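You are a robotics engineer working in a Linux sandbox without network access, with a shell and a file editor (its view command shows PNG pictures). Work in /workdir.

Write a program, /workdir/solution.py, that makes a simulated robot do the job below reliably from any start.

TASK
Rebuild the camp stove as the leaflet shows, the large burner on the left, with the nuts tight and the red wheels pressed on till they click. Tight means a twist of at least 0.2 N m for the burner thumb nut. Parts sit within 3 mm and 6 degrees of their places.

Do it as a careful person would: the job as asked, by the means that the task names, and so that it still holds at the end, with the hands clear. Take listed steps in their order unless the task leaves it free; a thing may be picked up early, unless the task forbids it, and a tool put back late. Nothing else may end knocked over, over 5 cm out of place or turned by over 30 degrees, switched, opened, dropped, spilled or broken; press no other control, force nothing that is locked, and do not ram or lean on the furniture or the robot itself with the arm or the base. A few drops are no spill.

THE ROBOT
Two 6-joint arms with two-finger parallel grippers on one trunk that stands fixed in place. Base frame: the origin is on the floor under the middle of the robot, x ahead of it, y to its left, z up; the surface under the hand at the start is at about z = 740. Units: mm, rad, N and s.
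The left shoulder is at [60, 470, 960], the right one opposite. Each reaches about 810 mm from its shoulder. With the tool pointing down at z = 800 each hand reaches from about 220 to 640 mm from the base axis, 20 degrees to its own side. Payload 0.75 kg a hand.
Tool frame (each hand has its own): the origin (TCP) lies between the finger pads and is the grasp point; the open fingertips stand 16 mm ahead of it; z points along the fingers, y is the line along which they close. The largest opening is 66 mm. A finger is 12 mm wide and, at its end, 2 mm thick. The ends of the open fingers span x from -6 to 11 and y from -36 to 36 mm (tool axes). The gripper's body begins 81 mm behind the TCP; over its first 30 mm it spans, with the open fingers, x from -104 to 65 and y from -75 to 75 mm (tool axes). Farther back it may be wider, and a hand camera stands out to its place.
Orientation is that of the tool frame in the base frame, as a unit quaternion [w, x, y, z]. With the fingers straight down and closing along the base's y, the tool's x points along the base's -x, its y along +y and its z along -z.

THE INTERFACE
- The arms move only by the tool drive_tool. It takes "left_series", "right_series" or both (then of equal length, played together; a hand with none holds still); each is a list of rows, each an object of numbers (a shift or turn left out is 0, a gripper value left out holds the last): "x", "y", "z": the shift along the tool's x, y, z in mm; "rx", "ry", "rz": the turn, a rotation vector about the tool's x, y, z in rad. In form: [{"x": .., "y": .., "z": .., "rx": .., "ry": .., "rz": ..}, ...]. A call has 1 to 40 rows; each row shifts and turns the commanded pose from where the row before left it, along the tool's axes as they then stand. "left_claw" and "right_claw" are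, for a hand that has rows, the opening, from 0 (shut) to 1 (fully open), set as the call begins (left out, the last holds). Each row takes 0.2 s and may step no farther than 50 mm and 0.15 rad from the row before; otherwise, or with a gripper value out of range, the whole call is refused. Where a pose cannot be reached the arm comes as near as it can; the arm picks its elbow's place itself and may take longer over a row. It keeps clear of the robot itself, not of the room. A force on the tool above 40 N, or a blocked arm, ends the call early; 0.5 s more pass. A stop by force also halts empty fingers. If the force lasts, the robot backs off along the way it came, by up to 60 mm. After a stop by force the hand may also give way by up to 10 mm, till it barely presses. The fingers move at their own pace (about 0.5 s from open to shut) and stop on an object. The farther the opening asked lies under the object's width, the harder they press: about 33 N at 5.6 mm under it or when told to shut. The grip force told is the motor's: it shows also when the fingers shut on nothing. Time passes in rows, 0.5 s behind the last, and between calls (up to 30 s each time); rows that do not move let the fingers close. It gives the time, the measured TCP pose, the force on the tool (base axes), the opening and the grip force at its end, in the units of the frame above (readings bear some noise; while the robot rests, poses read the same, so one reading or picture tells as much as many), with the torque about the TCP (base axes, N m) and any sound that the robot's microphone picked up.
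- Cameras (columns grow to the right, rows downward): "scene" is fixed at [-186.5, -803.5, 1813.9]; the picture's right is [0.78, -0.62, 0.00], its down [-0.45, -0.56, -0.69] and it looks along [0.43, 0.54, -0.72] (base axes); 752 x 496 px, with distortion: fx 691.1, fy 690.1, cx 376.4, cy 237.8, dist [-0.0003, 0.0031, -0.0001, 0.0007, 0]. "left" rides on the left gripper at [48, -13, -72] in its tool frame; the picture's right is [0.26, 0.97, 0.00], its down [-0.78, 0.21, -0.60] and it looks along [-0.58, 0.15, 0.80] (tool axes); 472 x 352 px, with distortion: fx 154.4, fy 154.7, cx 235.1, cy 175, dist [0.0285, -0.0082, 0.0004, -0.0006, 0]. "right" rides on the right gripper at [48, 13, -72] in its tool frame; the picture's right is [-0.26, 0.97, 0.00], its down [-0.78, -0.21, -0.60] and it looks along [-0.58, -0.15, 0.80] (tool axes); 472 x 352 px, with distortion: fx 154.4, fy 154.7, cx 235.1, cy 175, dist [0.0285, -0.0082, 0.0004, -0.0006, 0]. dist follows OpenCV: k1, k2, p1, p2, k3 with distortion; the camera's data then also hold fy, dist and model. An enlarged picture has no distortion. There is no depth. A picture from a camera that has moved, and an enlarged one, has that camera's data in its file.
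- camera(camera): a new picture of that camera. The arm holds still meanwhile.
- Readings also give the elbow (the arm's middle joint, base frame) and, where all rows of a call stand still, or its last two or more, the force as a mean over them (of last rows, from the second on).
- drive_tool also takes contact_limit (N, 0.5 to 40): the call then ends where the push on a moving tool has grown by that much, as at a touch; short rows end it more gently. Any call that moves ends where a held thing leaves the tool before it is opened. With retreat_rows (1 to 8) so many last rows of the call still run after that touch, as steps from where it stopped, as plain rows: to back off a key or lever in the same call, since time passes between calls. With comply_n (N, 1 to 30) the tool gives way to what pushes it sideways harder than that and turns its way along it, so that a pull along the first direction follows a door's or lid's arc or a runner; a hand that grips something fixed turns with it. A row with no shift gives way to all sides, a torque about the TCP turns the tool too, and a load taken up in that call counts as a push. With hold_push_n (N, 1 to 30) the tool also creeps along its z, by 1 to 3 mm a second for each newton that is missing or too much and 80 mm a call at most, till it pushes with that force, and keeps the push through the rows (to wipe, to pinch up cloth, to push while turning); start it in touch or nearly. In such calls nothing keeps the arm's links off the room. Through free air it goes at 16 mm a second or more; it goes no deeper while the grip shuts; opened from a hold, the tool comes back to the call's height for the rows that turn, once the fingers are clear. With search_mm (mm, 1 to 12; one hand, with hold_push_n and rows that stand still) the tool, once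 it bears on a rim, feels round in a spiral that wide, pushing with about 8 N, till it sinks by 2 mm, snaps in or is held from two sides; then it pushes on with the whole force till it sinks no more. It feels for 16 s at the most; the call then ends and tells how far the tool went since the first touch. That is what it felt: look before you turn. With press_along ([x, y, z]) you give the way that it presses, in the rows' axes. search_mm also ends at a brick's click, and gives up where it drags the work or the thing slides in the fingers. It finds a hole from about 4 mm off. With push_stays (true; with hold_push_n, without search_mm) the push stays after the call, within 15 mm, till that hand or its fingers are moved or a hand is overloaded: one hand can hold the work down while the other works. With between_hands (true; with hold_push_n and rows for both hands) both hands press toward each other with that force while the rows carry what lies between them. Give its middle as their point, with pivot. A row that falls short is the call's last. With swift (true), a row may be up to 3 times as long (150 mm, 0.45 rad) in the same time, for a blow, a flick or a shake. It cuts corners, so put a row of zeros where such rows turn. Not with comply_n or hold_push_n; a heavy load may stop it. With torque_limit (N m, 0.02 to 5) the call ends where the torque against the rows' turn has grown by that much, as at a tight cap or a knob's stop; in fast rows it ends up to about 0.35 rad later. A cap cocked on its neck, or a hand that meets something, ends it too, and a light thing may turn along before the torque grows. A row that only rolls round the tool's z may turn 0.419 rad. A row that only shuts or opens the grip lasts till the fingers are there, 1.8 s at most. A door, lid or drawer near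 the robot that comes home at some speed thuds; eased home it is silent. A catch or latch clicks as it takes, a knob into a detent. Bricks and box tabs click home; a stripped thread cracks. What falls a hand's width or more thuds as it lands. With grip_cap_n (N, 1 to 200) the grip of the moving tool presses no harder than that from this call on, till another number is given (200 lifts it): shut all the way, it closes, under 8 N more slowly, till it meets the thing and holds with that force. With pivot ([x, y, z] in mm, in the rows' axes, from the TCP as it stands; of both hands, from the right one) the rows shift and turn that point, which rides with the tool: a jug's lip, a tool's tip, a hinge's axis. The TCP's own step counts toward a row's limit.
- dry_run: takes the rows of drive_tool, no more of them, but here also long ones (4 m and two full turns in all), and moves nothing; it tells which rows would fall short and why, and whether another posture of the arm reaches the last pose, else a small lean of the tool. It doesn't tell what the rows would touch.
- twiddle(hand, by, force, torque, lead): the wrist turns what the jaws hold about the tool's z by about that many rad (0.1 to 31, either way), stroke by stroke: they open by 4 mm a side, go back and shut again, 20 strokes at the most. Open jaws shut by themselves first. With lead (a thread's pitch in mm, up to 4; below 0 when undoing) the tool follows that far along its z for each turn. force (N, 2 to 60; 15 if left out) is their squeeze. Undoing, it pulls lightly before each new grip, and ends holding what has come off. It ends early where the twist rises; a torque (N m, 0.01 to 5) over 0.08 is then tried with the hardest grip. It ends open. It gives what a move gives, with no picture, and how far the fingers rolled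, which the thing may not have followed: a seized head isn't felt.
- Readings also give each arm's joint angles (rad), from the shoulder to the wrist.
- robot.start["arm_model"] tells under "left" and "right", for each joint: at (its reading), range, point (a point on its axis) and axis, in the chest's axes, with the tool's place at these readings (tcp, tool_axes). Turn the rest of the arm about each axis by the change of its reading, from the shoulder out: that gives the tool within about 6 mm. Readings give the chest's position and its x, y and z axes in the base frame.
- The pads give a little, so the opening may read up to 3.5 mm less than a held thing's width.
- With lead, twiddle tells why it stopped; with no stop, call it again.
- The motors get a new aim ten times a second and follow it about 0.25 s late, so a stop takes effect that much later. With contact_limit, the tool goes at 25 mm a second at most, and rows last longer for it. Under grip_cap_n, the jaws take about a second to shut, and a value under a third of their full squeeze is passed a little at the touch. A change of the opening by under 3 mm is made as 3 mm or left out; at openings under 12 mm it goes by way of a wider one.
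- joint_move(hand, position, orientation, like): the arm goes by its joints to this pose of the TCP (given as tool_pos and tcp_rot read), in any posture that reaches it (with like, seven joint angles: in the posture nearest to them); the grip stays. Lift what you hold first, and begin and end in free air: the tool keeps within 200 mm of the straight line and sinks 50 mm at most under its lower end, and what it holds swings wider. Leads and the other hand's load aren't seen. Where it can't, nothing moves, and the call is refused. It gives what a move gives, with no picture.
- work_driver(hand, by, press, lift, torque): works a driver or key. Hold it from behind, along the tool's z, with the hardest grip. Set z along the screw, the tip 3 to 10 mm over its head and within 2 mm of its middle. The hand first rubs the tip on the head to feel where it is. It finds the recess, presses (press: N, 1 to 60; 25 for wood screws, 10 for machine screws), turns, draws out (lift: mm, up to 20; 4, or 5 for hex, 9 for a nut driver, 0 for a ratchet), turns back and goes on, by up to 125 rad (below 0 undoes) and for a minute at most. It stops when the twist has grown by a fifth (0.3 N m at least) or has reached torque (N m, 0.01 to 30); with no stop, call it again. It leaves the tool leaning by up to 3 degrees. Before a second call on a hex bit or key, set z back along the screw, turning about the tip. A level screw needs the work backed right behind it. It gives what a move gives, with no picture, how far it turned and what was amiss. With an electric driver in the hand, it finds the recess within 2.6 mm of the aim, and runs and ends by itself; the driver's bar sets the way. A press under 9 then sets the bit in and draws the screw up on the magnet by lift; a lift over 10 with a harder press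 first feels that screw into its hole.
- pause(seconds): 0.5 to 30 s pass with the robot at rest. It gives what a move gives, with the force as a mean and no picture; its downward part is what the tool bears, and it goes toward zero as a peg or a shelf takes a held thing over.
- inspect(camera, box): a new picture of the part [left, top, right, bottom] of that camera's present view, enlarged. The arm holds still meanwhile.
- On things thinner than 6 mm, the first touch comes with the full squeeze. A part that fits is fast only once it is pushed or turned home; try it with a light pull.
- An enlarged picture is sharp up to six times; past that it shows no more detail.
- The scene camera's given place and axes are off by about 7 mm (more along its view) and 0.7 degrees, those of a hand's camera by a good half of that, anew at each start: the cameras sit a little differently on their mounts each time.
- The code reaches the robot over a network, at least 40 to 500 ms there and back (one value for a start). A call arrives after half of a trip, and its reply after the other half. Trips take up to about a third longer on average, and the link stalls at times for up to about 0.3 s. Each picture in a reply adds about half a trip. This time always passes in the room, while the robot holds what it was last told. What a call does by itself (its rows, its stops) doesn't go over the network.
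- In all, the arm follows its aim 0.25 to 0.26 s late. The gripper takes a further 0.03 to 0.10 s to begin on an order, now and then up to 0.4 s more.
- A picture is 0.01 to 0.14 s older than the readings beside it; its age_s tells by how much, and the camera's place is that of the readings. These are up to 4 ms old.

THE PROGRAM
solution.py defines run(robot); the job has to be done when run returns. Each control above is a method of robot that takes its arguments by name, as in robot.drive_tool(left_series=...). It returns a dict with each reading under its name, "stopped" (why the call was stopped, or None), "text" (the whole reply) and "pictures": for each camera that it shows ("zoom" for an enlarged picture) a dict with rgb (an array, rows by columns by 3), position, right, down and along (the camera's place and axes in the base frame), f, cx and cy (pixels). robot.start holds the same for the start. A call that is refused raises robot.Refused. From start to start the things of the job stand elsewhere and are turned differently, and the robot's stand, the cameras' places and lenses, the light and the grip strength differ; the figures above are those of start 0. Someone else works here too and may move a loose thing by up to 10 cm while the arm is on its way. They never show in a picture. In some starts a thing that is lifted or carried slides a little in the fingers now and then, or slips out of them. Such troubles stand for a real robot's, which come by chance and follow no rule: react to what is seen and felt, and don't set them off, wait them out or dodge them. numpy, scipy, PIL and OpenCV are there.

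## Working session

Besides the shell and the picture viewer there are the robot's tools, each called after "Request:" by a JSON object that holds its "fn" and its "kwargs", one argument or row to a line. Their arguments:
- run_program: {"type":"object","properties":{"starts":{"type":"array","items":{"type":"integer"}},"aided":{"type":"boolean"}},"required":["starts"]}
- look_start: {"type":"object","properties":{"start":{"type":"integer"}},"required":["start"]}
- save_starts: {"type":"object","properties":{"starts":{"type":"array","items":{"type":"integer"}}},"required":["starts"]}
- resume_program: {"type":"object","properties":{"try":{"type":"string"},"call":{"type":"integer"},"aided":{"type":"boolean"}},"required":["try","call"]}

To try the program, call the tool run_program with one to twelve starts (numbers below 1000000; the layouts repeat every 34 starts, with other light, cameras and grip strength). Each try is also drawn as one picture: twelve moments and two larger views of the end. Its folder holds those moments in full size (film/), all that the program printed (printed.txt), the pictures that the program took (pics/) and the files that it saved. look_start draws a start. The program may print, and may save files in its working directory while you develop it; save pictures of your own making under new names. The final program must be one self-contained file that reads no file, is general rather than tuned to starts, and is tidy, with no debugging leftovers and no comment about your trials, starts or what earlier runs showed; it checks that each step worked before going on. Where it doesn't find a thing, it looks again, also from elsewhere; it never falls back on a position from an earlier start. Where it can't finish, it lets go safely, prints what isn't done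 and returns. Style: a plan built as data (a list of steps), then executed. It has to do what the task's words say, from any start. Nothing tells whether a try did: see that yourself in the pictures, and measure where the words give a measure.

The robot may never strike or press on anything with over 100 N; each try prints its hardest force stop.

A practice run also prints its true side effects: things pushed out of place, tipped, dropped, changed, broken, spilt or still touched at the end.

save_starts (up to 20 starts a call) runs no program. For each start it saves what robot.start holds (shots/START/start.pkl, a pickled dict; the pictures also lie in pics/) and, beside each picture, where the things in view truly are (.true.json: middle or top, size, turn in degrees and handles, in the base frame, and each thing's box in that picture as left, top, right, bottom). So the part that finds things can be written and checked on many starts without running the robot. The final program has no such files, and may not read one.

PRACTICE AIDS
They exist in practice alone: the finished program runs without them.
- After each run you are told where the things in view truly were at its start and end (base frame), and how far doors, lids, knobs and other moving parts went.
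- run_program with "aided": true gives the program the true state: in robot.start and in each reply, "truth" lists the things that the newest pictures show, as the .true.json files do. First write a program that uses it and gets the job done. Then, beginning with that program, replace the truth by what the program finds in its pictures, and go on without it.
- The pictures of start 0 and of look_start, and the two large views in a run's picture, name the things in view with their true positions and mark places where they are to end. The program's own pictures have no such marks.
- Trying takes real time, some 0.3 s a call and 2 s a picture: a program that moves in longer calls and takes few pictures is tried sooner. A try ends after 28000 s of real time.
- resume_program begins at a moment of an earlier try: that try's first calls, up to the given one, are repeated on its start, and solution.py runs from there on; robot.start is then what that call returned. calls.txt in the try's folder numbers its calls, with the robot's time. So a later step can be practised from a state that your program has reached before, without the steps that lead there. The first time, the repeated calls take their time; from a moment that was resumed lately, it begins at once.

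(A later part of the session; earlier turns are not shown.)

```bash
cd /workdir && sed -n 1,520p solution.py
```

```text
import collections
import copy
import functools

import cv2
import numpy as np
from scipy.optimize import least_squares
from scipy.spatial.transform import Rotation

UP = np.array([0.0, 0.0, 1.0])


# ---------------------------------------------------------------- geometry

def turn(vector):
    """Rotation matrix of a rotation vector."""
    return cv2.Rodrigues(np.asarray(vector, float))[0]


def turn_vector(matrix):
    return Rotation.from_matrix(matrix).as_rotvec()


def unit(v):
    v = np.asarray(v, float)
    return v / (np.linalg.norm(v, axis=-1, keepdims=True) + 1e-12)


def length(v):
    return float(np.linalg.norm(v))


def wrap(angle, period=2 * np.pi):
    return (angle + period / 2) % period - period / 2


def frame(rotation=None, origin=(0, 0, 0)):
    """A 4 x 4 pose."""
    pose = np.eye(4)
    if rotation is not None:
        pose[:3, :3] = rotation
    pose[:3, 3] = origin
    return pose


def inverse(pose):
    return frame(pose[:3, :3].T, -pose[:3, :3].T @ pose[:3, 3])


def place(pose, points):
    return np.asarray(points, float) @ pose[:3, :3].T + pose[:3, 3]


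def shifted(pose, shift):
    return frame(pose[:3, :3], pose[:3, 3] + shift)


def nudged(pose, step):
    """The pose after a shift and a turn along its own axes."""
    return pose @ frame(turn(step[3:]), step[:3])


def step_between(a, b):
    """Shift and turn, along the axes of a, that lead from pose a to pose b."""
    d = inverse(a) @ b
    return np.r_[d[:3, 3], turn_vector(d[:3, :3])]


def shortest_turn(a, b):
    """The smallest rotation that takes direction a to direction b."""
    axis = np.cross(a, b)
    return turn(unit(axis) * np.arctan2(length(axis), a @ b))


def angle_between(a, b):
    return float(np.arctan2(length(np.cross(a, b)), a @ b))


def yaw_of(pose):
    return float(np.arctan2(pose[1, 0], pose[0, 0]))


def upright(origin, yaw=0.0):
    return frame(turn([0, 0, yaw]), origin)


# ---------------------------------------------------------------- pictures and outline fitting

class View:
    """A picture with its lens and the pose of its camera."""

    def __init__(self, picture):
        self.rgb = picture["rgb"]
        self.height, self.width = self.rgb.shape[:2]
        self.f = np.array([picture["f"], picture.get("fy", picture["f"])])
        self.middle = np.array([picture["cx"], picture["cy"]])
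        self.dist = np.asarray(picture.get("dist", np.zeros(5)), float)
        axes = np.array([picture["right"], picture["down"], picture["along"]]).T
        self.pose = frame(Rotation.from_matrix(axes).as_matrix(), picture["position"])
        self.free = np.ones((self.height, self.width), np.uint8)
        self.tones = cv2.GaussianBlur(np.sqrt(self.rgb.astype(np.float32) + 4), (0, 0), 0.7)
        grain = cv2.Sobel(self.tones, cv2.CV_32F, 1, 0, scale=0.125)
        self.grain = max(float(np.percentile(np.linalg.norm(grain, axis=2), 30)), 0.01)

    def pixels(self, points):
        """Pixels of points given in the camera's frame."""
        depth = np.maximum(points[..., 2], 1e-3)
        x, y = np.clip(points[..., 0] / depth, -2.2, 2.2), np.clip(points[..., 1] / depth, -2.2, 2.2)
        k1, k2, p1, p2, _ = self.dist
        r2 = np.minimum(x * x + y * y, 4.5)
        gain = 1 + k1 * r2 + k2 * r2 * r2
        u = x * gain + 2 * p1 * x * y + p2 * (r2 + 2 * x * x)
        v = y * gain + p1 * (r2 + 2 * y * y) + 2 * p2 * x * y
        return np.stack([u, v], -1) * self.f + self.middle

    def project(self, points):
        return self.pixels(place(inverse(self.pose), points))

    def scale(self, point):
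        """Pixels per millimetre at a point."""
        return self.f[0] / max(place(inverse(self.pose), point)[2], 30.0)

    def shows(self, uv, border=3):
        """Which pixels lie in the picture and are not covered."""
        u, v = np.rint(uv[..., 0]).astype(int), np.rint(uv[..., 1]).astype(int)
        inside = (u >= border) & (v >= border) & (u < self.width - border) & (v < self.height - border)
        return inside & (self.free[np.clip(v, 0, self.height - 1), np.clip(u, 0, self.width - 1)] > 0)

    def colours(self, points):
        """Colours of those points that the picture shows."""
        uv = self.project(points)
        u, v = np.rint(uv[self.shows(uv)]).astype(int).T
        return self.rgb[v, u].astype(float)

    def cover(self, points, margin=2):
        """Blank out what lies behind the convex body that these points span."""
        points = place(inverse(self.pose), points)
        points = points[points[:, 2] > 3]
        if len(points) > 2:
            hull = cv2.convexHull(np.rint(self.pixels(points)).astype(np.int32))
            cv2.fillConvexPoly(self.free, hull, 0)
            cv2.polylines(self.free, [hull], True, 0, max(1, int(2 * margin)))

    def without(self, parts):
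        """A copy of the view in which these parts are blanked out."""
        view = copy.copy(self)
        view.free = self.free.copy()
        for part in parts:
            view.cover(place(part.pose, part.kind.hull(1)))
        return view

    def edges(self, uv, normal, reach, keep=4):
        """Offsets and weights of the clearest edges along each normal."""
        steps = np.arange(-np.ceil(reach) - 1, np.ceil(reach) + 1.01, 0.5)
        along = normal[:, ::-1] * [-1, 1]
        lines = []
        for side in (-1.5, 0.0, 1.5):
            at = ((uv + side * along)[:, None] + steps[None, :, None] * normal[:, None]).astype(np.float32)
            lines.append(cv2.remap(self.tones, at[..., 0], at[..., 1], cv2.INTER_CUBIC,
                                   borderMode=cv2.BORDER_REPLICATE))
        mean = sum(lines) / 3
        slope = np.linalg.norm(mean[:, 2:] - mean[:, :-2], axis=2)
        sideways = np.linalg.norm(lines[2] - lines[0], axis=2)[:, 2:-2] / 3
        before, peak, after = slope[:, :-2], slope[:, 1:-1], slope[:, 2:]
        offset = steps[2:-2] + 0.25 * (before - after) / np.minimum(before - 2 * peak + after, -1e-6)
        clear = np.maximum(peak - 1.5 * sideways - 1.5 * self.grain, 0) * (peak > before) * (peak >= after)
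        clear = clear * self.shows(at[:, 2:-2] - 1.5 * along[:, None], 1)
        best = np.argsort(-clear, axis=1)[:, :keep]
        clear = np.take_along_axis(clear, best, 1)
        return np.take_along_axis(offset, best, 1), clear / (clear + 0.08 + 2 * self.grain)


def edge_field(tones, grain):
    """Edge strength (0 to 1) as the size of a complex number, with twice the normal's angle as its phase."""
    dx, dy = (cv2.Sobel(tones, cv2.CV_32F, *order, scale=0.125) for order in ((1, 0), (0, 1)))
    doubled = (dx * dx - dy * dy).sum(2) + 2j * (dx * dy).sum(2)
    size = np.abs(doubled) + 1e-9
    clear = np.maximum(np.sqrt(size) - 1.5 * grain, 0)
    return doubled / size * clear / (clear + 0.08 + 2 * grain)


def trace(view, outline, pose):
    """The part of an outline that a view shows: its points, pixels, normals and weights."""
    points, tangents, weights = outline
    local = inverse(view.pose) @ pose
    seen = place(local, points)
    uv = view.pixels(seen)
    along = unit(view.pixels(place(local, points + 0.05 * tangents)) - uv)
    keep = view.shows(uv) & (seen[:, 2] > 10)
    return points[keep], uv[keep], along[keep][:, ::-1] * [1, -1], weights[keep]


def outline_in(view, shape, pose):
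    return shape.outline(place(inverse(pose), view.pose[:3, 3]))


class Fit:
    """A fitted pose, the share of the outline that was found, how many points were sought, the covariance."""

    def __init__(self, pose, score=0.0, count=0, cov=None):
        self.pose, self.score, self.count, self.cov = pose, score, count, cov


def fit(sights, guess, spread, blur, anchor=None):
    """Fit one pose so that each (view, shape) pair's outline lies on the picture's edges.

    spread says how far (mm and rad, along the shape's axes) the pose may lie from the anchor;
    blur is the distance in mm over which edges attract at first.
    """
    pose, anchor = guess, guess if anchor is None else anchor
    prior = np.diag(1 / np.asarray(spread, float) ** 2)
    scales = [view.scale(guess[:3, 3]) for view, _ in sights]
    finest = max(0.7 / max(scales), 0.15)
    rounds = max(2, int(np.log(max(blur / finest, 1)) / 0.35) + 1)
    for k, reach in enumerate(np.r_[np.geomspace(max(blur, finest), finest, rounds), finest]):
        if k in (0, rounds - 1):
            outlines = [outline_in(view, shape, pose) for view, shape in sights]
        rows = []
        for (view, _), outline, scale in zip(sights, outlines, scales):
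            points, uv, normal, weights = trace(view, outline, pose)
            if len(points):
                sigma = max(0.7, reach * scale)
                offset, clear = view.edges(uv, normal, 2.5 * sigma + 1)
                moved = np.stack([view.project(place(pose @ probe, points)) for probe in PROBES], 2)
                jacobian = ((moved - uv[..., None]) * normal[..., None]).sum(1) / PROBE_SIZES
                rows.append((jacobian / sigma, offset / sigma, clear, weights))
        if sum(len(row[3]) for row in rows) < 12:
            return Fit(guess)
        jacobian, offset, clear, weights = (np.concatenate(column) for column in zip(*rows))
        astray, step = step_between(anchor, pose), np.zeros(6)
        for _ in range(4):
            miss = offset - (jacobian @ step)[:, None]
            pull = clear * np.exp(-0.5 * miss ** 2)
            share = 0.5 * weights[:, None] * pull / (pull.sum(1, keepdims=True) + 0.1)
            normal_matrix = (jacobian.T * share.sum(1)) @ jacobian + prior
            step = np.linalg.solve(normal_matrix, jacobian.T @ (share * offset).sum(1) - prior @ astray)
        pose = nudged(pose, step)
    found = (clear * np.exp(-0.25 * miss ** 2)).max(1)
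    return Fit(pose, float(found @ weights / weights.sum()), len(weights), np.linalg.inv(normal_matrix))


PROBE_SIZES = np.array([0.1, 0.1, 0.1, 0.001, 0.001, 0.001])
PROBES = [nudged(np.eye(4), step) for step in np.diag(PROBE_SIZES)]


def likeliest(view, shape, groups, slack, keep):
    """The few poses whose outlines best meet the picture's edges, give or take slack (mm).

    The poses come in groups that lie close enough together to share one outline.
    """
    field = edge_field(view.tones, view.grain)
    field = cv2.GaussianBlur(field.real, (0, 0), 1.0) + 1j * cv2.GaussianBlur(field.imag, (0, 0), 1.0)
    size = max(1.0, slack * view.scale(groups[0][len(groups[0]) // 2][:3, 3]))
    disc = cv2.getStructuringElement(cv2.MORPH_ELLIPSE, (2 * int(0.7 * size) + 1,) * 2)
    maps = np.array([cv2.GaussianBlur(cv2.dilate((field * np.exp(-1j * k * np.pi / 4)).real * view.free, disc),
                                      (0, 0), 0.4 * size) for k in range(8)])
    maps = maps - 0.7 * np.roll(maps, 4, axis=0)
    ranked = []
    for poses in groups:
        points, tangents, weights = outline_in(view, shape, poses[len(poses) // 2])
        every = slice(None, None, max(1, len(points) // 130))
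        local = (inverse(view.pose) @ np.array(poses)).transpose(0, 2, 1)
        uv, ahead = (view.pixels(p[every] @ local[:, :3, :3] + local[:, 3:, :3]) for p in (points, points + tangents))
        angle = np.arctan2(*(ahead - uv).transpose(2, 0, 1))
        u, v = np.clip(np.rint(uv), 0, [view.width - 1, view.height - 1]).astype(int).transpose(2, 0, 1)
        scores = (maps[np.rint(-angle * 8 / np.pi).astype(int) % 8, v, u] * view.shows(uv)) @ weights[every]
        ranked += [(scores[k] / weights[every].sum(), poses[k]) for k in np.argsort(-scores)[:4 * keep]]
    chosen = []
    for _, pose in sorted(ranked, key=lambda entry: -entry[0]):
        apart = [np.abs(place(pose, points[::9]) - place(other, points[::9])).max() for other in chosen]
        if len(chosen) < keep and min(apart, default=np.inf) > 1.8 * slack:
            chosen.append(pose)
    return chosen


def best_fit(fits):
    return max(fits, key=lambda found: found.score * found.count ** 0.3)


# ---------------------------------------------------------------- shapes

def circle(radius, height, count=24):
    a = np.linspace(0, 2 * np.pi, count, endpoint=False)
    return np.c_[radius * np.cos(a), radius * np.sin(a), height + 0 * a]


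class Lathe:
    """A turned body: its (radius, height) profile, with a weight for the edge at each corner."""

    GRID = 4

    def __init__(self, profile, at=(0, 0, 0), pitch=2.5):
        profile = np.array(profile, float)
        self.at, self.profile, self.pitch = np.array(at, float), profile, pitch
        self.radius, self.top = profile[:, 0].max(), profile[:, 1].max()
        self.solid = np.zeros((int(self.top * self.GRID) + 3, int(self.radius * self.GRID) + 3), np.uint8)
        cv2.fillPoly(self.solid, [np.rint(profile[:, :2] * self.GRID * 16).astype(np.int32)], 1, shift=4)
        self.solid = cv2.erode(self.solid, np.ones((3, 3), np.uint8))
        rings = []
        for radius, height, weight in profile:
            if weight > 0:
                ring = circle(radius, height, max(16, int(2 * np.pi * radius / pitch)))
                rings.append(np.c_[ring, unit(np.cross(UP, ring)), np.full(len(ring), weight)])
        self.rings = np.vstack(rings)

    def curves(self, eye):
        rows = [self.rings]
        eye = eye - self.at
        for (r0, z0, _), (r1, z1, _) in zip(self.profile[:-1], self.profile[1:]):
            if abs(r0 - r1) < 0.01 and z1 - z0 > 8 and length(eye[:2]) > 1.5 * r0:
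                z = np.linspace(z0 + 1, z1 - 1, int((z1 - z0) / self.pitch) + 1)
                for side in (-1, 1):
                    a = np.arctan2(eye[1], eye[0]) + side * np.arccos(r0 / length(eye[:2]))
                    rows.append(np.c_[r0 * np.cos(a) + 0 * z, r0 * np.sin(a) + 0 * z, z,
                                      0 * z, 0 * z, 1 + 0 * z, 1 + 0 * z])
        rows = np.vstack(rows)
        return rows[:, :3] + self.at, rows[:, 3:6], rows[:, 6]

    def hides(self, points, eye):
        """Which points this body hides from the eye."""
        start, way = points - self.at, unit(eye - points)
        rise = np.where(np.abs(way[:, 2]) < 1e-3, 1e-3, way[:, 2])
        ends = np.sort(np.c_[-start[:, 2], self.top - start[:, 2]] / rise[:, None], axis=1)
        nearest = -(start[:, :2] * way[:, :2]).sum(1) / np.maximum((way[:, :2] ** 2).sum(1), 1e-6)
        chord = self.radius / np.maximum(np.linalg.norm(way[:, :2], axis=1), 1e-3)
        first = np.maximum(np.maximum(ends[:, 0], nearest - chord), 0.3)
        last = np.minimum(ends[:, 1], nearest + chord)
        near = (last > first) & (np.linalg.norm(start[:, :2] + nearest[:, None] * way[:, :2], axis=1) < self.radius)
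        far = first[near, None] + (last - first)[near, None] * np.linspace(0, 1, 20) ** 1.5
        ray = start[near, None] + far[..., None] * way[near, None]
        row = np.clip(np.rint(ray[..., 2] * self.GRID), -1, self.solid.shape[0] - 1).astype(int)
        column = np.minimum(np.rint(np.hypot(ray[..., 0], ray[..., 1]) * self.GRID), self.solid.shape[1] - 1)
        near[near] = self.solid[row, column.astype(int)].any(1)
        return near


class Lines:
    """Straight edges, given as (from, to) pairs; they hide nothing."""

    def __init__(self, segments, weight=1.0, pitch=4.0):
        rows = []
        for a, b in np.array(segments, float):
            count = max(1, int(length(b - a) / pitch))
            along = (np.arange(count)[:, None] + 0.5) / count
            rows.append(np.c_[a + along * (b - a), np.tile(unit(b - a), (count, 1))])
        self.rows, self.weight = np.vstack(rows), weight

    def curves(self, eye):
        return self.rows[:, :3], self.rows[:, 3:], np.full(len(self.rows), self.weight)

    def hides(self, points, eye):
        return np.zeros(len(points), bool)


class Block(Lines):
    """A box between two corners, in the axes of a pose."""

    def __init__(self, pose, low, high, weight=1.0):
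        self.back, self.corners = inverse(pose), np.array([low, high], float)
        ends = [np.roll([[0, a, b], [1, a, b]], axis, 1) for axis in range(3) for a in (0, 1) for b in (0, 1)]
        super().__init__([place(pose, self.corners[end, range(3)]) for end in ends], weight, 3.0)

    def hides(self, points, eye):
        start = place(self.back, points)
        way = place(self.back, eye) - start + 1e-9
        crossings = np.sort(((self.corners + [[0.2], [-0.2]])[:, None] - start) / way, axis=0)
        return np.maximum(crossings[0].max(1), 0) < crossings[1].min(1)


class Shape:
    """Bodies whose edges are sought, and further bodies that only hide them."""

    def __init__(self, bodies, screens=()):
        self.bodies, self.screens = list(bodies), list(screens)

    def outline(self, eye):
        points, tangents, weights = (np.concatenate(c) for c in zip(*(b.curves(eye) for b in self.bodies)))
        seen = np.ones(len(points), bool)
        for body in self.bodies + self.screens:
            seen[seen] = ~body.hides(points[seen], eye)
        return points[seen], tangents[seen], weights[seen]


def rounded_box(x0, x1, y0, y1, corner, z):
    """Edges of a level rectangle with rounded corners."""
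    points = []
    for k, (x, y) in enumerate([(x1 - corner, y1 - corner), (x0 + corner, y1 - corner),
                                (x0 + corner, y0 + corner), (x1 - corner, y0 + corner)]):
        for a in (k + np.linspace(0, 1, 5 if corner else 1)) * np.pi / 2:
            points.append((x + corner * np.cos(a), y + corner * np.sin(a), z))
    return list(zip(points, points[1:] + points[:1]))


# ---------------------------------------------------------------- the things of the job
# The stove's frame lies on top of its body, midway between the posts; x leads to the small burner, y to the back.

TABLE, BOARD, STOVE_TOP = 740.0, 748.0, 787.5
BURNER_X = {"large": -80.0, "small": 80.0}
SPINDLE_Y = -90.0
POST_TOP, STUD_TOP, SPINDLE_TOP = 41.0, 57.5, 15.0

POST = [(0, 0, 0), (48.9, 0, .7), (48.9, 2.5, .5), (45.9, 5.4, 1), (8.8, 5.4, 1), (8.8, 37.4, .5), (6.5, 40.8, .3),
        (2.9, 40.8, .5), (2.9, 55.4, .5), (1.4, 57.4, .3), (0, 57.4, 0)]
SPINDLE = [(0, 0, 0), (8.9, 0, .5), (8.9, 3.8, 1), (2.85, 3.8, 1), (2.85, 12.4, .5), (1.35, 14.8, .5), (0, 14.8, 0)]
STOVE_BODIES = [Lines(rounded_box(-150.2, 150.2, -60.1, 68.2, 8, 0)),
                Lines(rounded_box(-27.8, 27.8, -101.35, -78.7, 0, 0), pitch=3),
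                Lines(rounded_box(-160, 160, -118, 77.8, 13.7, -3.2), 0.5),
                *(Lathe(POST, (x, 0, 0)) for x in BURNER_X.values()),
                *(Lathe(SPINDLE, (x, SPINDLE_Y, 0)) for x in BURNER_X.values())]


class Kind:
    """A kind of part. Its frame lies in the middle of its underside.

    face is a (radius, height) at which its colour shows, ledge one at which a fingertip can bear on it;
    circles are the radii seen from above, grip the width between the fingers, extras boxes on the turned body.
    """

    def __init__(self, name, colour, profile, face, circles, grip=None, grip_height=1.0, extras=(), ledge=None):
        self.name, self.colour, self.profile, self.extras = name, colour, profile, extras
        self.radius = max(corner[0] for corner in profile)
        self.foot = max(corner[0] for corner in profile if corner[1] < 1)
        self.height = max([corner[1] for corner in profile] + [high[2] for _, _, high in extras])
        self.face, self.ledge = face, ledge or face
        self.rides_post = 8 < profile[0][0] < 15
        self.fits_both = not name.startswith(tuple(BURNER_X))
        self.count = 2 if self.fits_both or "ribbed" in name else 1
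        self.circles = [(radius, 1 / len(circles)) for radius in circles]
        self.grip, self.grip_height = grip or 2 * self.radius, grip_height
        self.shape = Shape(self.bodies(np.eye(4)))
        self.solids = [circle(radius, height) for radius, height, _ in profile if height > 0]
        self.solids += [place(upright((0, 0, 0), yaw), [(x, y, top) for x in (x0, x1) for y in (y0, y1)])
                        for yaw, (x0, y0, _), (x1, y1, top) in extras]

    def bodies(self, pose):
        return [Lathe(self.profile, pose[:3, 3], min(2.5, self.radius / 10)),
                *(Block(pose @ upright((0, 0, 0), yaw), low, high, 0.6) for yaw, low, high in self.extras)]

    def hull(self, margin=0.0):
        return np.vstack([circle(self.radius + margin, z) for z in (-margin, self.height + margin)])


def bored(radius, rim, bore, chamfer, height=8.0):
    """Profile of a disc with a chamfered bore, from the corners of its rim."""
    return [(bore + chamfer, 0, 0), *rim, (bore + chamfer, height, 1), (bore, height - chamfer, 1),
            (bore, chamfer, 1 if radius > 15 else 0), (bore + chamfer, 0, 0)]


def burner_kinds(size, dish, ring, plate):
    """The parts of one burner, by their radii."""
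    dish_rim = [(dish - 14, 0, 0), (dish, 5.8, .5), (dish, 7, 1), (dish - 1, 7, 0), (dish - 14, 2.3, 0),
                (16.6, 2.3, .5), (16.6, 11.4, .5), (16.1, 12, .5)]
    ribbed_rim = [(ring - 1, 0, .2), (ring - 1, 6.5, .1), (0.9 * ring, 8, 1)]
    plain_rim = [(ring, 0, .5), (ring, 7.5, .5), (ring - 0.3, 8, 1)]
    plate_rim = [(plate, 0, 1), (plate, 7.5, 1), (plate - 0.5, 8, .3)]
    return [Kind(f"{size} dish", "steel", bored(dish, dish_rim, 9.75, 1.2, 12), face=(dish - 12, 6),
                 circles=(dish, dish, 10), grip=33.2, grip_height=3.5, ledge=(dish / 2 + 3, 2.3)),
            Kind(f"{size} ribbed ring", "brass", bored(ring, ribbed_rim, 9.75, 1.2), face=(ring / 2 + 4, 8),
                 circles=(ring - 1.5, 10)),
            Kind(f"{size} plain ring", "steel", bored(ring, plain_rim, 9.75, 1.2), face=(ring / 2 + 5, 8),
                 circles=(ring, ring, 10)),
            Kind(f"{size} plate", "black", bored(plate, plate_rim, 3.8, 1.4), face=(plate / 2 + 3, 8),
                 circles=(plate,))]


NUT_RIM = [(12.4, 0.5, .3), (12.4, 11, .2), (11.8, 12, 1)]
WHEEL = [(0, 0, 0), (15.8, 0, .6), (15.8, 15.5, 1), (8, 17, 0), (0, 17, 0)]
SUPPORT_RING = [(50, 0, 1), (56, 0, 1), (56, 6.5, 1), (50, 6.5, 1), (50, 0, 0)]
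SUPPORT_ARM = [((50.9, -3.7, 0), (55.7, 3.7, 66)), ((22.3, -3.7, 55.3), (55.7, 3.7, 66))]
KINDS = {kind.name: kind for kind in [
    *burner_kinds("large", 46, 28, 29), *burner_kinds("small", 38, 21, 22),
    Kind("thumb nut", "steel", bored(12, NUT_RIM, 3.25, 1.0, 12), face=(7.5, 12), circles=(11.8, 11.8, 3.8),
         grip=25, grip_height=3.0),
    Kind("red wheel", "red", WHEEL, face=(8, 16), circles=(15.8,), grip=32, grip_height=5.0),
    Kind("pan support", "black", SUPPORT_RING, face=(53, 6.5), circles=(50, 56), grip=7.3, grip_height=54.0,
         extras=[(k * np.pi / 2, low, high) for k in range(4) for low, high in SUPPORT_ARM])]}


def finger_shape(opening):
    """The outer edges of both fingers, in the tool's frame."""
    edges = np.array([[(9.24, 0, 15.37), (-0.43, -0.12, 15.03)], [(-0.43, -0.12, 15.03), (-14.96, 3.9, -25)],
                      [(9.24, 1.82, 15.37), (16.3, 17.4, -20)]])
    return Shape([Lines((edges + [0, opening / 2, 0]) * [1, side, 1], pitch=2) for side in (-1, 1)])


def finger_hulls(opening):
    """Corners of a convex body round each finger, in the tool's frame."""
    corners = np.array([(-0.5, 0, 15.3), (9.3, 0, 15.5), (-0.5, 2, 15.3), (9.3, 2, 15.5), (21, 3, -22), (17, 18, -20),
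                        (-13, 18, -20), (28, 5, -42), (26, 32, -42), (-24, 32, -45), (-27, 7, -60), (-27, 42, -78),
                        (26, 42, -78), (26, 7, -78)])
    return [(corners + [0, opening / 2, 0]) * [1, side, 1] for side in (-1, 1)]


STOVE_RIM = np.array(rounded_box(-160, 160, -118, 77.8, 13.7, 0))[:, 0]
STOVE_HULL = np.vstack([STOVE_RIM, STOVE_RIM + (TABLE - STOVE_TOP) * UP])
GAS_INLET = np.array([(x, y, -12) for x in (100, 135) for y in (70, 88)], float)
STOVE_PAINT = np.array([(x, y, 0) for x in (-60, -50, -40, 40, 50, 60) for y in (-105, -90, -75)], float)

# The leaflet's frame lies in the middle of its lower edge; it leans back along x.
LEAFLET_CORNERS = np.array([(0, 212, 0), (0, -212, 0), (151, -212, 261.5), (151, 212, 261.5)], float)
LEAFLET_SHAPE = Shape([Lines(list(zip(LEAFLET_CORNERS, np.roll(LEAFLET_CORNERS, 1, 0))), pitch=8)])


def tint(colours, paint):
    """Redness, blueness and brightness of colours, measured against the stove's paint."""
    red, green, blue = np.moveaxis(np.log(colours / paint + 0.01), -1, 0)
    return red - green, blue - green, green


def looks(name, colours, paint):
    """How well (0 to 1) colours agree with a material."""
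    red, blue, bright = tint(colours, paint)
    above = lambda value, limit, soft=0.04: np.clip(0.5 + (value - limit) / (2 * soft), 0, 1)
    grey = above(-red, -0.09) * above(blue, -0.05)
    return {"red": above(red, 0.30) * above(blue, -0.3), "brass": above(-blue, 0.28, 0.08) * above(-red, -0.4),
            "steel": grey * above(bright, -1.1, 0.15), "black": grey * above(-bright, 0.72, 0.15),
            "mirror": above(-red, -0.15) * above(blue, -0.22),
            "wood": above(red, 0.04, 0.02) * above(-blue, -0.02, 0.02) * above(blue, -0.4)}[name]
```

```bash
cd /workdir && sed -n 521,1010p solution.py
```

```text
# ---------------------------------------------------------------- the arm's links

def about_y(a):
    c, s = np.cos(a), np.sin(a)
    return np.array([[c, 0, s], [0, 1, 0], [-s, 0, c]])


def about_z(a):
    c, s = np.cos(a), np.sin(a)
    return np.array([[c, -s, 0], [s, c, 0], [0, 0, 1]])


def aim(heading, lean):
    """Tool orientation: closing axis level, fingers leaning from straight down toward the heading."""
    return about_z(heading) @ about_y(np.pi - lean)


class Chain:
    """Waist, shoulder, elbow, forearm roll, wrist pitch and wrist roll, with the errors of their readings."""

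    UPPER, FORE, HAND, BEND = 305.94, 300.0, 200.0, 0.1974
    LOW = np.array([-2.2, -1.2, 0.40, -1.6, 0.30, -2.9])
    HIGH = np.array([2.2, 1.21, 2.85, 1.6, 2.12, 2.9])

    def __init__(self, shoulder, errors=np.zeros(18)):
        self.shoulder, self.errors = np.array(shoulder, float), errors
        self.base = nudged(frame(None, shoulder), errors[6:12])
        self.tip = nudged(np.eye(4), errors[12:])

    def tool(self, joints):
        q = joints + self.errors[:6]
        upper, fore = q[1] + self.BEND, q[1] + q[2]
        wrist = self.UPPER * about_y(upper)[:, 2] + self.FORE * about_y(fore)[:, 2]
        rotation = about_z(q[0]) @ about_y(fore) @ about_z(q[3]) @ about_y(q[4]) @ about_z(q[5])
        return self.base @ frame(rotation, about_z(q[0]) @ wrist + self.HAND * rotation[:, 2]) @ self.tip

    def joints(self, pose):
        """Readings at which the tool has this pose; out of reach, the elbow comes out straighter than it can be."""
        pose = inverse(self.base) @ pose @ inverse(self.tip)
        x, y, z = pose[:3, 3] - self.HAND * pose[:3, 2]
        span = max(np.sqrt(x * x + y * y + z * z), 10.0)
        cosine = (span ** 2 - self.UPPER ** 2 - self.FORE ** 2) / (2 * self.UPPER * self.FORE)
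        elbow = np.arccos(min(cosine, 1.0)) - max(cosine - 1, 0)
        upper = np.arctan2(np.hypot(x, y), z) - np.arctan2(self.FORE * np.sin(elbow),
                                                           self.UPPER + self.FORE * np.cos(elbow))
        waist = np.arctan2(y, x)
        rest = (about_z(waist) @ about_y(upper + elbow)).T @ pose[:3, :3]
        return np.array([waist, upper - self.BEND, elbow + self.BEND, np.arctan2(rest[1, 2], rest[0, 2]),
                         np.arccos(np.clip(rest[2, 2], -1, 1)), np.arctan2(rest[2, 1], -rest[2, 0])]) - self.errors[:6]

    def room(self, pose):
        """How far (rad) the nearest joint is from the end of its working range; below zero, out of reach."""
        q = self.joints(pose)
        return min((q - self.LOW).min(), (self.HIGH - q).min())

    def jacobian(self, joints):
        """Shift (mm) and turn of the tool, in base axes, for each joint."""
        here = self.tool(joints)
        moved = [self.tool(joints + step) for step in 1e-5 * np.eye(6)]
        steps = [np.r_[pose[:3, 3] - here[:3, 3], turn_vector(pose[:3, :3] @ here[:3, :3].T)] for pose in moved]
        return np.array(steps).T / 1e-5


# ---------------------------------------------------------------- moving and looking

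class Trouble(Exception):
    """A step did not work out."""


def straight(start, end, pace, swing=0.12):
    """Poses along the straight way from start to end, at most pace (mm) and swing (rad) apart."""
    shift, spin = end[:3, 3] - start[:3, 3], turn_vector(end[:3, :3] @ start[:3, :3].T)
    count = int(np.ceil(max(length(shift) / pace, length(spin) / swing, 1)))
    return [frame(turn(spin * k / count) @ start[:3, :3], start[:3, 3] + shift * k / count)
            for k in range(1, count + 1)]


class Arm:
    """One arm with its hand and camera. Poses are true poses, as far as the calibration goes."""

    CAMERAS = {"left": frame(turn([-0.5439, -0.41837, 1.26417]), [48.3, -12.9, -72.1]),
               "right": frame(turn([-0.44808, -0.58243, 1.75928]), [48.3, 12.9, -72.1])}
    ERROR_SPREAD = np.array([.03, .03, .03, .06, .06, .06, 20, 20, 6, .012, .012, .02, .7, .7, .7, .004, .004, .004])
    STIFFNESS = np.array([43, 265, 227, 10, 37, 10.4])
    LEAST_MOVE = 1e-3 * np.array([1, 2, 2.5, 2.5, 2.5, 2.5])
    RESOLUTION = np.repeat([0.1, np.radians(0.01)], 3)
    ROLL_FRICTION = 0.035
    FULL_OPENING, DRIFT = 66.0, 2.5

    def __init__(self, robot, side, reading):
        self.robot, self.side = robot, side
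        self.shoulder = np.add(robot.start["chest position"], robot.start["arm_model"][side]["point"][1])
        self.told = self.chain = Chain(self.shoulder)
        self.mount = self.CAMERAS[side]
        self.lens = View(robot.start["pictures"][side])
        self.sightings, self.paints, self.sounds = [], [], []
        self.load = self.grasp = None
        self.take(reading)
        self.learnt = np.zeros((2, 6))
        self.command = self.q + self.play(self.q).mean(0)
        self.travel = np.zeros(6)

    def take(self, reply):
        w, x, y, z = reply[f"{self.side}_tcp_rot"]
        self.q = self.told.joints(frame(Rotation.from_quat([x, y, z, w]).as_matrix(), reply[f"{self.side}_tool_pos"]))
        self.opening, self.angles = reply[f"{self.side}_width"], reply[f"{self.side}_joint angles"]
        self.twist = -self.told.tool(self.q)[:3, 2] @ reply[f"{self.side}_torque"] - self.ROLL_FRICTION
        self.force = np.array(reply[f"{self.side}_wrist_force"])
        if reply.get("heard"):
            self.sounds.append(str(reply["heard"]))

    @property
    def pose(self):
        return self.chain.tool(self.q)

    def heading_to(self, point):
        return float(np.arctan2(*(point - self.shoulder)[1::-1]))

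    def drawn_in(self, pose, room=0.0, bend=0.0):
        """The pose, moved toward the shoulder as far as is needed to bring it within reach and to bend the elbow."""
        way = unit((self.shoulder - pose[:3, 3]) * [1, 1, 0])
        for distance in range(0, 400, 5):
            nearer = shifted(pose, distance * way)
            if self.chain.room(nearer) > room and self.chain.joints(nearer)[2] > bend:
                return nearer
        return None

    def play(self, q):
        """How far each joint's command has to lead its reading, when the joint turns up and when it turns down."""
        lever = (np.sin(q[1] + Chain.BEND) + np.sin(q[1] + q[2])) / 2
        return self.learnt + 1e-3 * np.array([[1.5, 8 - 20 * lever, 0, 2, 2, 3], [-1.5, -55 * lever, -9, -2, -5, -3]])

    def rows_to(self, command):
        """Rows that lead to this command along a straight line in the joints, in the steps that the drive resolves."""
        for count in range(1, 200):
            poses = [self.told.tool(q) for q in np.linspace(self.command, command, count + 1)]
            steps = [step_between(a, b) for a, b in zip(poses, poses[1:])]
            if all(length(step[:3]) < 48 and length(step[3:]) < 0.145 for step in steps):
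                break
        rows, reached = [], poses[0]
        for pose in poses[1:]:
            step = np.rint(step_between(reached, pose) / self.RESOLUTION) * self.RESOLUTION
            rows.append(dict(zip(("x", "y", "z", "rx", "ry", "rz"), step.tolist())))
            reached = nudged(reached, step)
        self.command = self.told.joints(reached)
        return rows

    def send(self, commands, opening=None, rest=2):
        """Drive through these joint commands, then rest for some rows."""
        rows = [row for command in commands for row in self.rows_to(command)] + [{"x": 0.0}] * rest
        claw = {} if opening is None else {f"{self.side}_claw": float(np.clip(opening / self.FULL_OPENING, 0, 1))}
        for first in range(0, len(rows), 40):
            try:
                reply = self.robot.drive_tool(**{f"{self.side}_series": rows[first:first + 40]}, **claw)
                self.take(reply)
            except self.robot.Refused as refusal:
                reply = {"stopped": refusal}
            if reply["stopped"]:
                self.command = self.q.copy()
                raise Trouble(f"the {self.side} arm stopped: {reply['stopped']}")

    def commands(self, poses):
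        """Joint commands that take the tool through these poses, with the joints' play taken up first."""
        out, before, lead = [], self.q, self.command - self.q
        for pose in poses:
            q = self.chain.joints(pose)
            change, play = q - before, self.play(q)
            if q[2] < 0.25 or q[1] > 1.27 or np.abs(change).max() > 1.5:
                raise Trouble(f"out of the {self.side} arm's reach")
            moving = np.abs(change) > self.LEAST_MOVE / len(poses)
            lead = np.where(moving, np.where(change > 0, play[0], play[1]), lead)
            self.travel = np.where(moving, np.where(self.travel * change > 0, self.travel, 0) + change, self.travel)
            if not out:
                out.append(before + lead)
            out.append(q + lead)
            before = q
        return [np.minimum(command, [3, 1.22, 3.1, 3, 2.19, 3.04]) for command in out]

    def follow(self, poses, free=True, rest=2, opening=None):
        """Move through the poses; in free air, learn from where the joints come to rest."""
        self.travel = np.zeros(6)
        self.send(self.commands(poses), opening, rest)
        if free and rest:
            miss = self.command - self.q - self.play(self.q)
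            went = np.array([self.travel > 0.004, self.travel < -0.004])
            self.learnt += np.clip((miss * went).sum(0), -0.012, 0.012) * np.where(went, 0.3, 0.15)

    def jump(self, pose):
        """Go to a pose in open air by the joints; afterwards the command is exactly known."""
        command = self.chain.joints(pose)
        told = self.told.tool(command)
        x, y, z, w = Rotation.from_matrix(told[:3, :3]).as_quat().tolist()
        try:
            reply = self.robot.joint_move(hand=self.side, position=told[:3, 3].tolist(), orientation=[w, x, y, z],
                                          like=list(self.angles))
        except self.robot.Refused:
            return self.go(pose)
        self.take(reply)
        self.command = self.q.copy() if reply["stopped"] else command

    def go(self, *poses, pace=40.0, **options):
        """Move straight to each pose in turn."""
        way = [self.pose]
        for pose in poses:
            way += straight(way[-1], pose, pace)
        self.follow(way[1:], **options)

    def rise(self, height, **options):
        goal = self.drawn_in(shifted(self.pose, height * UP), -0.05)
        self.go(self.pose if goal is None else goal, pace=20, **options)

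    def miss(self, goal, point):
        """How far a point on the tool is from where it would be with the tool at the goal."""
        return place(self.pose, point) - place(goal, point)

    def settle(self, goal, point, high, low, sideways=0.8):
        """Come down toward the goal from high to low (mm) in stages, until a point on the tool is right above it."""
        for height in np.linspace(high, low, 4):
            self.go(shifted(goal, height * UP), pace=10)
            if length(self.miss(goal, point)[:2]) < sideways:
                break

    def sink(self, goal, point, least, most, touch=np.inf):
        """Come down the last bit to the goal, or until the tool bears on something with touch (N).

        While friction holds the tool up by least to most (mm), it aims lower.
        """
        aimed, lower = goal, 0.0
        for _ in range(3):
            self.go(aimed, pace=5, free=False)
            miss = self.miss(goal, point)
            if not least < miss[2] < most or lower > 3 or self.force[2] > touch:
                break
            lower += 0.8 * miss[2]
            aimed = shifted(goal, [*np.clip(miss[:2], -self.DRIFT, self.DRIFT), -lower])

    def level(self, goal, point, low, high):
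        """Go to the goal and correct the height until a point on the tool is from low to high (mm) above its place."""
        aimed, lower = goal, 0.0
        for _ in range(6):
            self.go(aimed, pace=5, free=False)
            miss = self.miss(goal, point)
            if low < miss[2] < high:
                break
            lower = lower + 0.5 * miss[2] if lower * miss[2] > 0 else 0.25 * miss[2]
            aimed = shifted(goal, [*np.clip(miss[:2], -self.DRIFT, self.DRIFT), -lower])

    def bear_down(self, force):
        """Push straight down on what the tool touches by so many more newtons."""
        self.send([self.command - 1e-3 * force * self.chain.jacobian(self.q)[2] / self.STIFFNESS])

    def relax(self):
        """Stay in place and stop pushing."""
        self.send([self.q + self.play(self.q).mean(0)], rest=1)

    def grip(self, opening):
        self.send([], opening, rest=3)

    def look(self, points=None, box=None):
        """A picture from the hand's camera; an enlarged one of the box or round the points, if given."""
        box = box if points is None else self.box_round(points)
        if box is None:
            picture = self.robot.camera(camera=self.side)["pictures"][self.side]
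        else:
            picture = self.robot.inspect(camera=self.side, box=box)["pictures"]["zoom"]
        view = View(picture)
        view.q, view.opening = self.q, self.opening
        return self.mask(view)

    def mask(self, view):
        """Set the view's pose by the present calibration and blank out the fingers."""
        view.tool = self.chain.tool(view.q)
        view.pose, view.paint = view.tool @ self.mount, np.median(self.paints or [(200, 200, 200)], 0)
        view.free[:] = 1
        for hull in finger_hulls(view.opening):
            view.cover(place(view.tool, hull), 1.5 * view.f[0] / 154)
        return view

    def box_round(self, points):
        lens = self.lens
        lens.pose = self.pose @ self.mount
        uv = np.clip(lens.project(points), 0, [lens.width - 1, lens.height - 1])
        size = max(np.ptp(uv[:, 0]), np.ptp(uv[:, 1]) * lens.width / lens.height, 78) / lens.width
        if size > 0.7:
            return None
        half = size * np.array([lens.width, lens.height]) / 2
        middle = np.clip((uv.min(0) + uv.max(0)) / 2, half, [lens.width - 1, lens.height - 1] - half)
        return np.rint(np.r_[middle - half, middle + half]).astype(int).tolist()

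    def find_fingers(self, views):
        """Find how the camera sits on the hand from views of the fingers at different openings."""
        sights = []
        for view in views:
            bare = copy.copy(view)
            bare.pose, bare.free = self.CAMERAS[self.side], np.ones_like(view.free)
            sights.append((bare, finger_shape(view.opening)))
        found = best_fit([fit(sights, frame(None, [x, y, 0]), [4, 4, 4, .005, .005, .005], 3, np.eye(4))
                          for x in (-6, 0, 6) for y in (-4, 0, 4)])
        if found.score > 0.5:
            self.mount = inverse(found.pose) @ self.CAMERAS[self.side]
        return found.score > 0.5

    def add_sighting(self, view, found, stove):
        """Note where the camera truly was, going by a fit of the stove."""
        local = inverse(view.pose) @ found.pose
        rotation, lever = local[:3, :3], np.cross(np.eye(3), local[:3, 3])
        carry = np.block([[rotation, lever @ rotation], [np.zeros((3, 3)), rotation]])
        cov = 6 * carry @ found.cov @ carry.T + np.diag([.5, .5, .5, .002, .002, .002]) ** 2
        self.sightings.append((view.q, stove @ inverse(local), np.linalg.cholesky(np.linalg.inv(cov)).T))

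    def calibrate(self):
        """Fit the errors of the readings to the sightings. Gives each sighting's misfit."""
        def misfits(errors):
            chain = Chain(self.shoulder, errors * self.ERROR_SPREAD)
            return np.array([weight @ step_between(seen, chain.tool(q) @ self.mount)
                             for q, seen, weight in self.sightings])

        def softened(errors):
            miss = misfits(errors)
            return np.r_[(miss / (1 + (miss ** 2).sum(1, keepdims=True) / 25) ** 0.25).ravel(), errors]

        errors = least_squares(softened, self.chain.errors / self.ERROR_SPREAD, method="lm", xtol=1e-4).x
        self.chain = Chain(self.shoulder, errors * self.ERROR_SPREAD)
        return np.linalg.norm(misfits(errors), axis=1)


# ---------------------------------------------------------------- finding parts

class Part:
    """A part that has been seen somewhere."""

    def __init__(self, kind, pose, score=1.0):
        self.kind, self.pose, self.score = kind, pose, score
        self.turn_left = np.inf

    @property
    def middle(self):
        return place(self.pose, [0, 0, self.kind.height / 2])

    def overlaps(self, other):
        return length((self.middle - other.middle)[:2]) < 0.8 * (self.kind.radius + other.kind.radius)


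class Grid:
    """A grid on a level plane, onto which pictures are laid."""

    def __init__(self, low, high, height, pitch):
        self.low, self.pitch = np.array(low, float), pitch
        x, y = np.mgrid[low[0]:high[0]:pitch, low[1]:high[1]:pitch]
        self.points = np.stack([x, y, height + 0 * x], -1)

    def lay(self, view, image):
        """The picture as seen from above, and where it is valid."""
        uv = view.project(self.points).astype(np.float32)
        down = unit(view.pose[:3, 3] - self.points)[..., 2]
        soft = 0.4 * self.pitch * view.scale(self.points[view.shows(uv)].mean(0)) if view.shows(uv).any() else 1
        flat = cv2.remap(cv2.GaussianBlur(image, (0, 0), soft), uv[..., 0], uv[..., 1], cv2.INTER_LINEAR)
        return flat, view.shows(uv) & (down > 0.45)

    def cells(self, points):
        index = np.rint((np.asarray(points)[..., :2] - self.low) / self.pitch).astype(int)
        return tuple(np.moveaxis(np.clip(index, 0, np.subtract(self.points.shape[:2], 1)), -1, 0))


def ring_kernel(radius, width):
    """Weights that answer to edges running round a circle, as in edge_field."""
    half = int(radius + 2.5 * width) + 1
    rows, columns = np.mgrid[-half:half + 1, -half:half + 1]
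    ring = np.exp(-0.5 * ((np.hypot(rows, columns) - radius) / width) ** 2)
    return (ring / ring.sum() * np.exp(2j * np.arctan2(rows, columns))).astype(np.complex64)


def round_spots(view, kinds, grid, count):
    """For each kind, the places where the view shows circles of its size and a face of its colour."""
    tones, valid = grid.lay(view, view.tones)
    if valid.sum() < 300:
        return []
    rows, columns = (slice(index.min(), index.max() + 1) for index in np.nonzero(valid))
    tones, valid, points = tones[rows, columns], valid[rows, columns], grid.points[rows, columns]
    field = edge_field(tones, 0.7 * view.grain) * cv2.erode(valid.astype(np.uint8), np.ones((3, 3)))
    spots = []
    for kind in kinds:
        answer = 0
        for radius, weight in kind.circles:
            kernel = ring_kernel(radius / grid.pitch, (0.5 + 0.03 * radius) / grid.pitch + 0.3)
            answer = answer + weight * sum(cv2.filter2D(part(field).astype(np.float32), -1, part(kernel),
                                                        borderType=cv2.BORDER_CONSTANT) for part in (np.real, np.imag))
        colour = (looks(kind.colour, np.maximum(tones ** 2 - 4, 0), view.paint) * valid).astype(np.float32)
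        answer = answer * (0.15 + cv2.filter2D(colour, -1, np.abs(ring_kernel(kind.face[0] / grid.pitch, 1.0))))
        peaks = (answer == cv2.dilate(answer, np.ones((9, 9)))) & (answer > 0.04)
        order = np.argsort(-answer[peaks])[:count]
        for score, point in zip(answer[peaks][order], points[peaks][order]):
            ray = (point - view.pose[:3, 3]) / (point[2] - view.pose[2, 3])
            top = point + ray * (kind.face[1] - 8)
            spots.append(Part(kind, upright(top - kind.face[1] * UP), score))
    return spots


def share_shown(view, part):
    return view.shows(view.project(place(part.pose, part.kind.hull()))).mean()


def rated(views, kind, found):
    """The part that a fit stands for. Its score tells how well outline and colour agree with the pictures."""
    colour = []
    for view in views:
        face = view.colours(place(found.pose, circle(*kind.face)))
        mirrors_hand = kind.colour == "steel" and length(view.pose[:3, 3] - found.pose[:3, 3]) < 200
        if len(face):
            colour.append(looks("mirror" if mirrors_hand else kind.colour, face, view.paint).mean())
    return Part(kind, found.pose, found.score * min(1.0, 0.2 + 1.2 * np.mean(colour)) if colour else 0.0)


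def examine(views, guess, spread, enough=0.55):
    """Fit a part near a guess, lying flat or tipped."""
    kind = guess.kind
    merit = lambda view: (share_shown(view, guess) ** 3 * view.scale(guess.middle)
                          * unit(view.pose[:3, 3] - guess.middle)[2])
    views = [view for view in sorted(views, key=merit, reverse=True)[:3] if share_shown(view, guess) > 0.5]
    if not views:
        return Part(kind, guess.pose, 0.0)
    sights = [(view, kind.shape) for view in views]
    blur = min(1 + 0.06 * kind.radius, 3.0)
    spreads = [spread, spread, 5, .2, .2, .2]
    middle = frame(None, [0, 0, kind.height / 2])
    yaws = np.arange(8) * np.pi / 16 if kind.extras else [0.0]
    found = best_fit([fit(sights, guess.pose @ upright((0, 0, 0), yaw), spreads, blur) for yaw in yaws])
    if found.score < enough:
        start = frame(about_z(yaw_of(found.pose)), guess.pose[:3, 3]) @ middle
        tipped = [start @ frame(turn(axis)) @ inverse(middle) for axis in circle(min(0.5, 7 / kind.radius), 0, 5)]
        found = best_fit([found] + [fit(sights, pose, spreads, blur) for pose in tipped])
    return rated(views, kind, found)


def find_parts(views, wanted, grid, others=()):
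    """Find up to the wanted number of parts of each kind, away from the other parts."""
    spots = sorted((spot for view in views for spot in round_spots(view, list(wanted), grid, 4)),
                   key=lambda spot: -spot.score)
    tried, found = [], []
    for spot in spots:
        same = [other for other in tried if other.kind is spot.kind]
        sure = [part for part in found if part.score > 0.5]
        if (len(same) < wanted[spot.kind] + 4 and all(length(spot.middle - other.middle) > 9 for other in same)
                and sum(part.kind is spot.kind for part in sure) < wanted[spot.kind]
                and not any(spot.overlaps(part) for part in others)
                and not any(spot.overlaps(part) and part.kind is spot.kind for part in sure)):
            tried.append(spot)
            found.append(examine(views, spot, 5))
    chosen = []
    for part in sorted(found, key=lambda part: -part.score * part.kind.radius ** 0.15):
        if (part.score > 0.25 and sum(other.kind is part.kind for other in chosen) < wanted[part.kind]
                and not any(part.overlaps(other) for other in [*chosen, *others])):
            chosen.append(part)
    return chosen


# ---------------------------------------------------------------- the workbench and how to grasp things on it

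@functools.lru_cache(None)
def hand_points(side, opening):
    """Points on the skin of the fingers, the hand and its camera, in the tool's frame."""
    sections = np.array([(15.3, -0.5, 9.3, 0, 2), (-20, -13, 20, 3, 18), (-44, -23, 27, 5, 31), (-80, -27, 26, 7, 42)])
    points = []
    for z in (15.3, 10, 3, -5, -14, -24, -34, -44, -56, -68, -80):
        x0, x1, y0, y1 = (np.interp(-z, -sections[:, 0], sections[:, k]) for k in range(1, 5))
        points += [(x, sign * (opening / 2 + y), z) for sign in (-1, 1)
                   for x in np.linspace(x0, x1, 3 if z > 0 else 5) for y in np.linspace(y0, y1, 2 if z > -10 else 3)]
    boxes = [((-34, 34), (-75, 75), (-81, -111)), ((-104, -34), (-30, 30), (-81, -130)),
             ((-40, 40), (-40, 40), (-150, -230))]
    for xs, ys, zs in boxes:
        points += [(x, y, z) for x in np.linspace(*xs, 5) for y in np.linspace(*ys, 9 if ys[1] > 50 else 4) for z in zs]
    camera = [(x, y, z) for x in (-8, 0, 8) for y in (-8, 8) for z in (0, -16)]
    return np.vstack([points, place(Arm.CAMERAS[side], camera)])


class Grasp:
    """A way to hold a part: the heading of the hand and its lean, in the part's own axes."""

    def __init__(self, kind, heading, lean):
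        self.heading, self.lean, self.cost = heading, lean, 0.0
        self.rotation = aim(heading, lean)
        self.opening = min(kind.grip + 14, Arm.FULL_OPENING)
        along = 4.4 + 2.2 * np.clip(lean / 0.5, -1, 1)
        self.pinch = np.array([along, 0, 15.3])
        self.point = about_z(heading) @ [-30.0 if kind.extras else 0.0, 0, kind.grip_height]
        self.point[2] += max((9.3 - along) * np.sin(lean), -(along + 0.5) * np.sin(lean))

    def tool(self, pose):
        """The tool's pose when it holds a part that has this pose."""
        return pose @ frame(self.rotation, self.point - self.rotation @ self.pinch)
```

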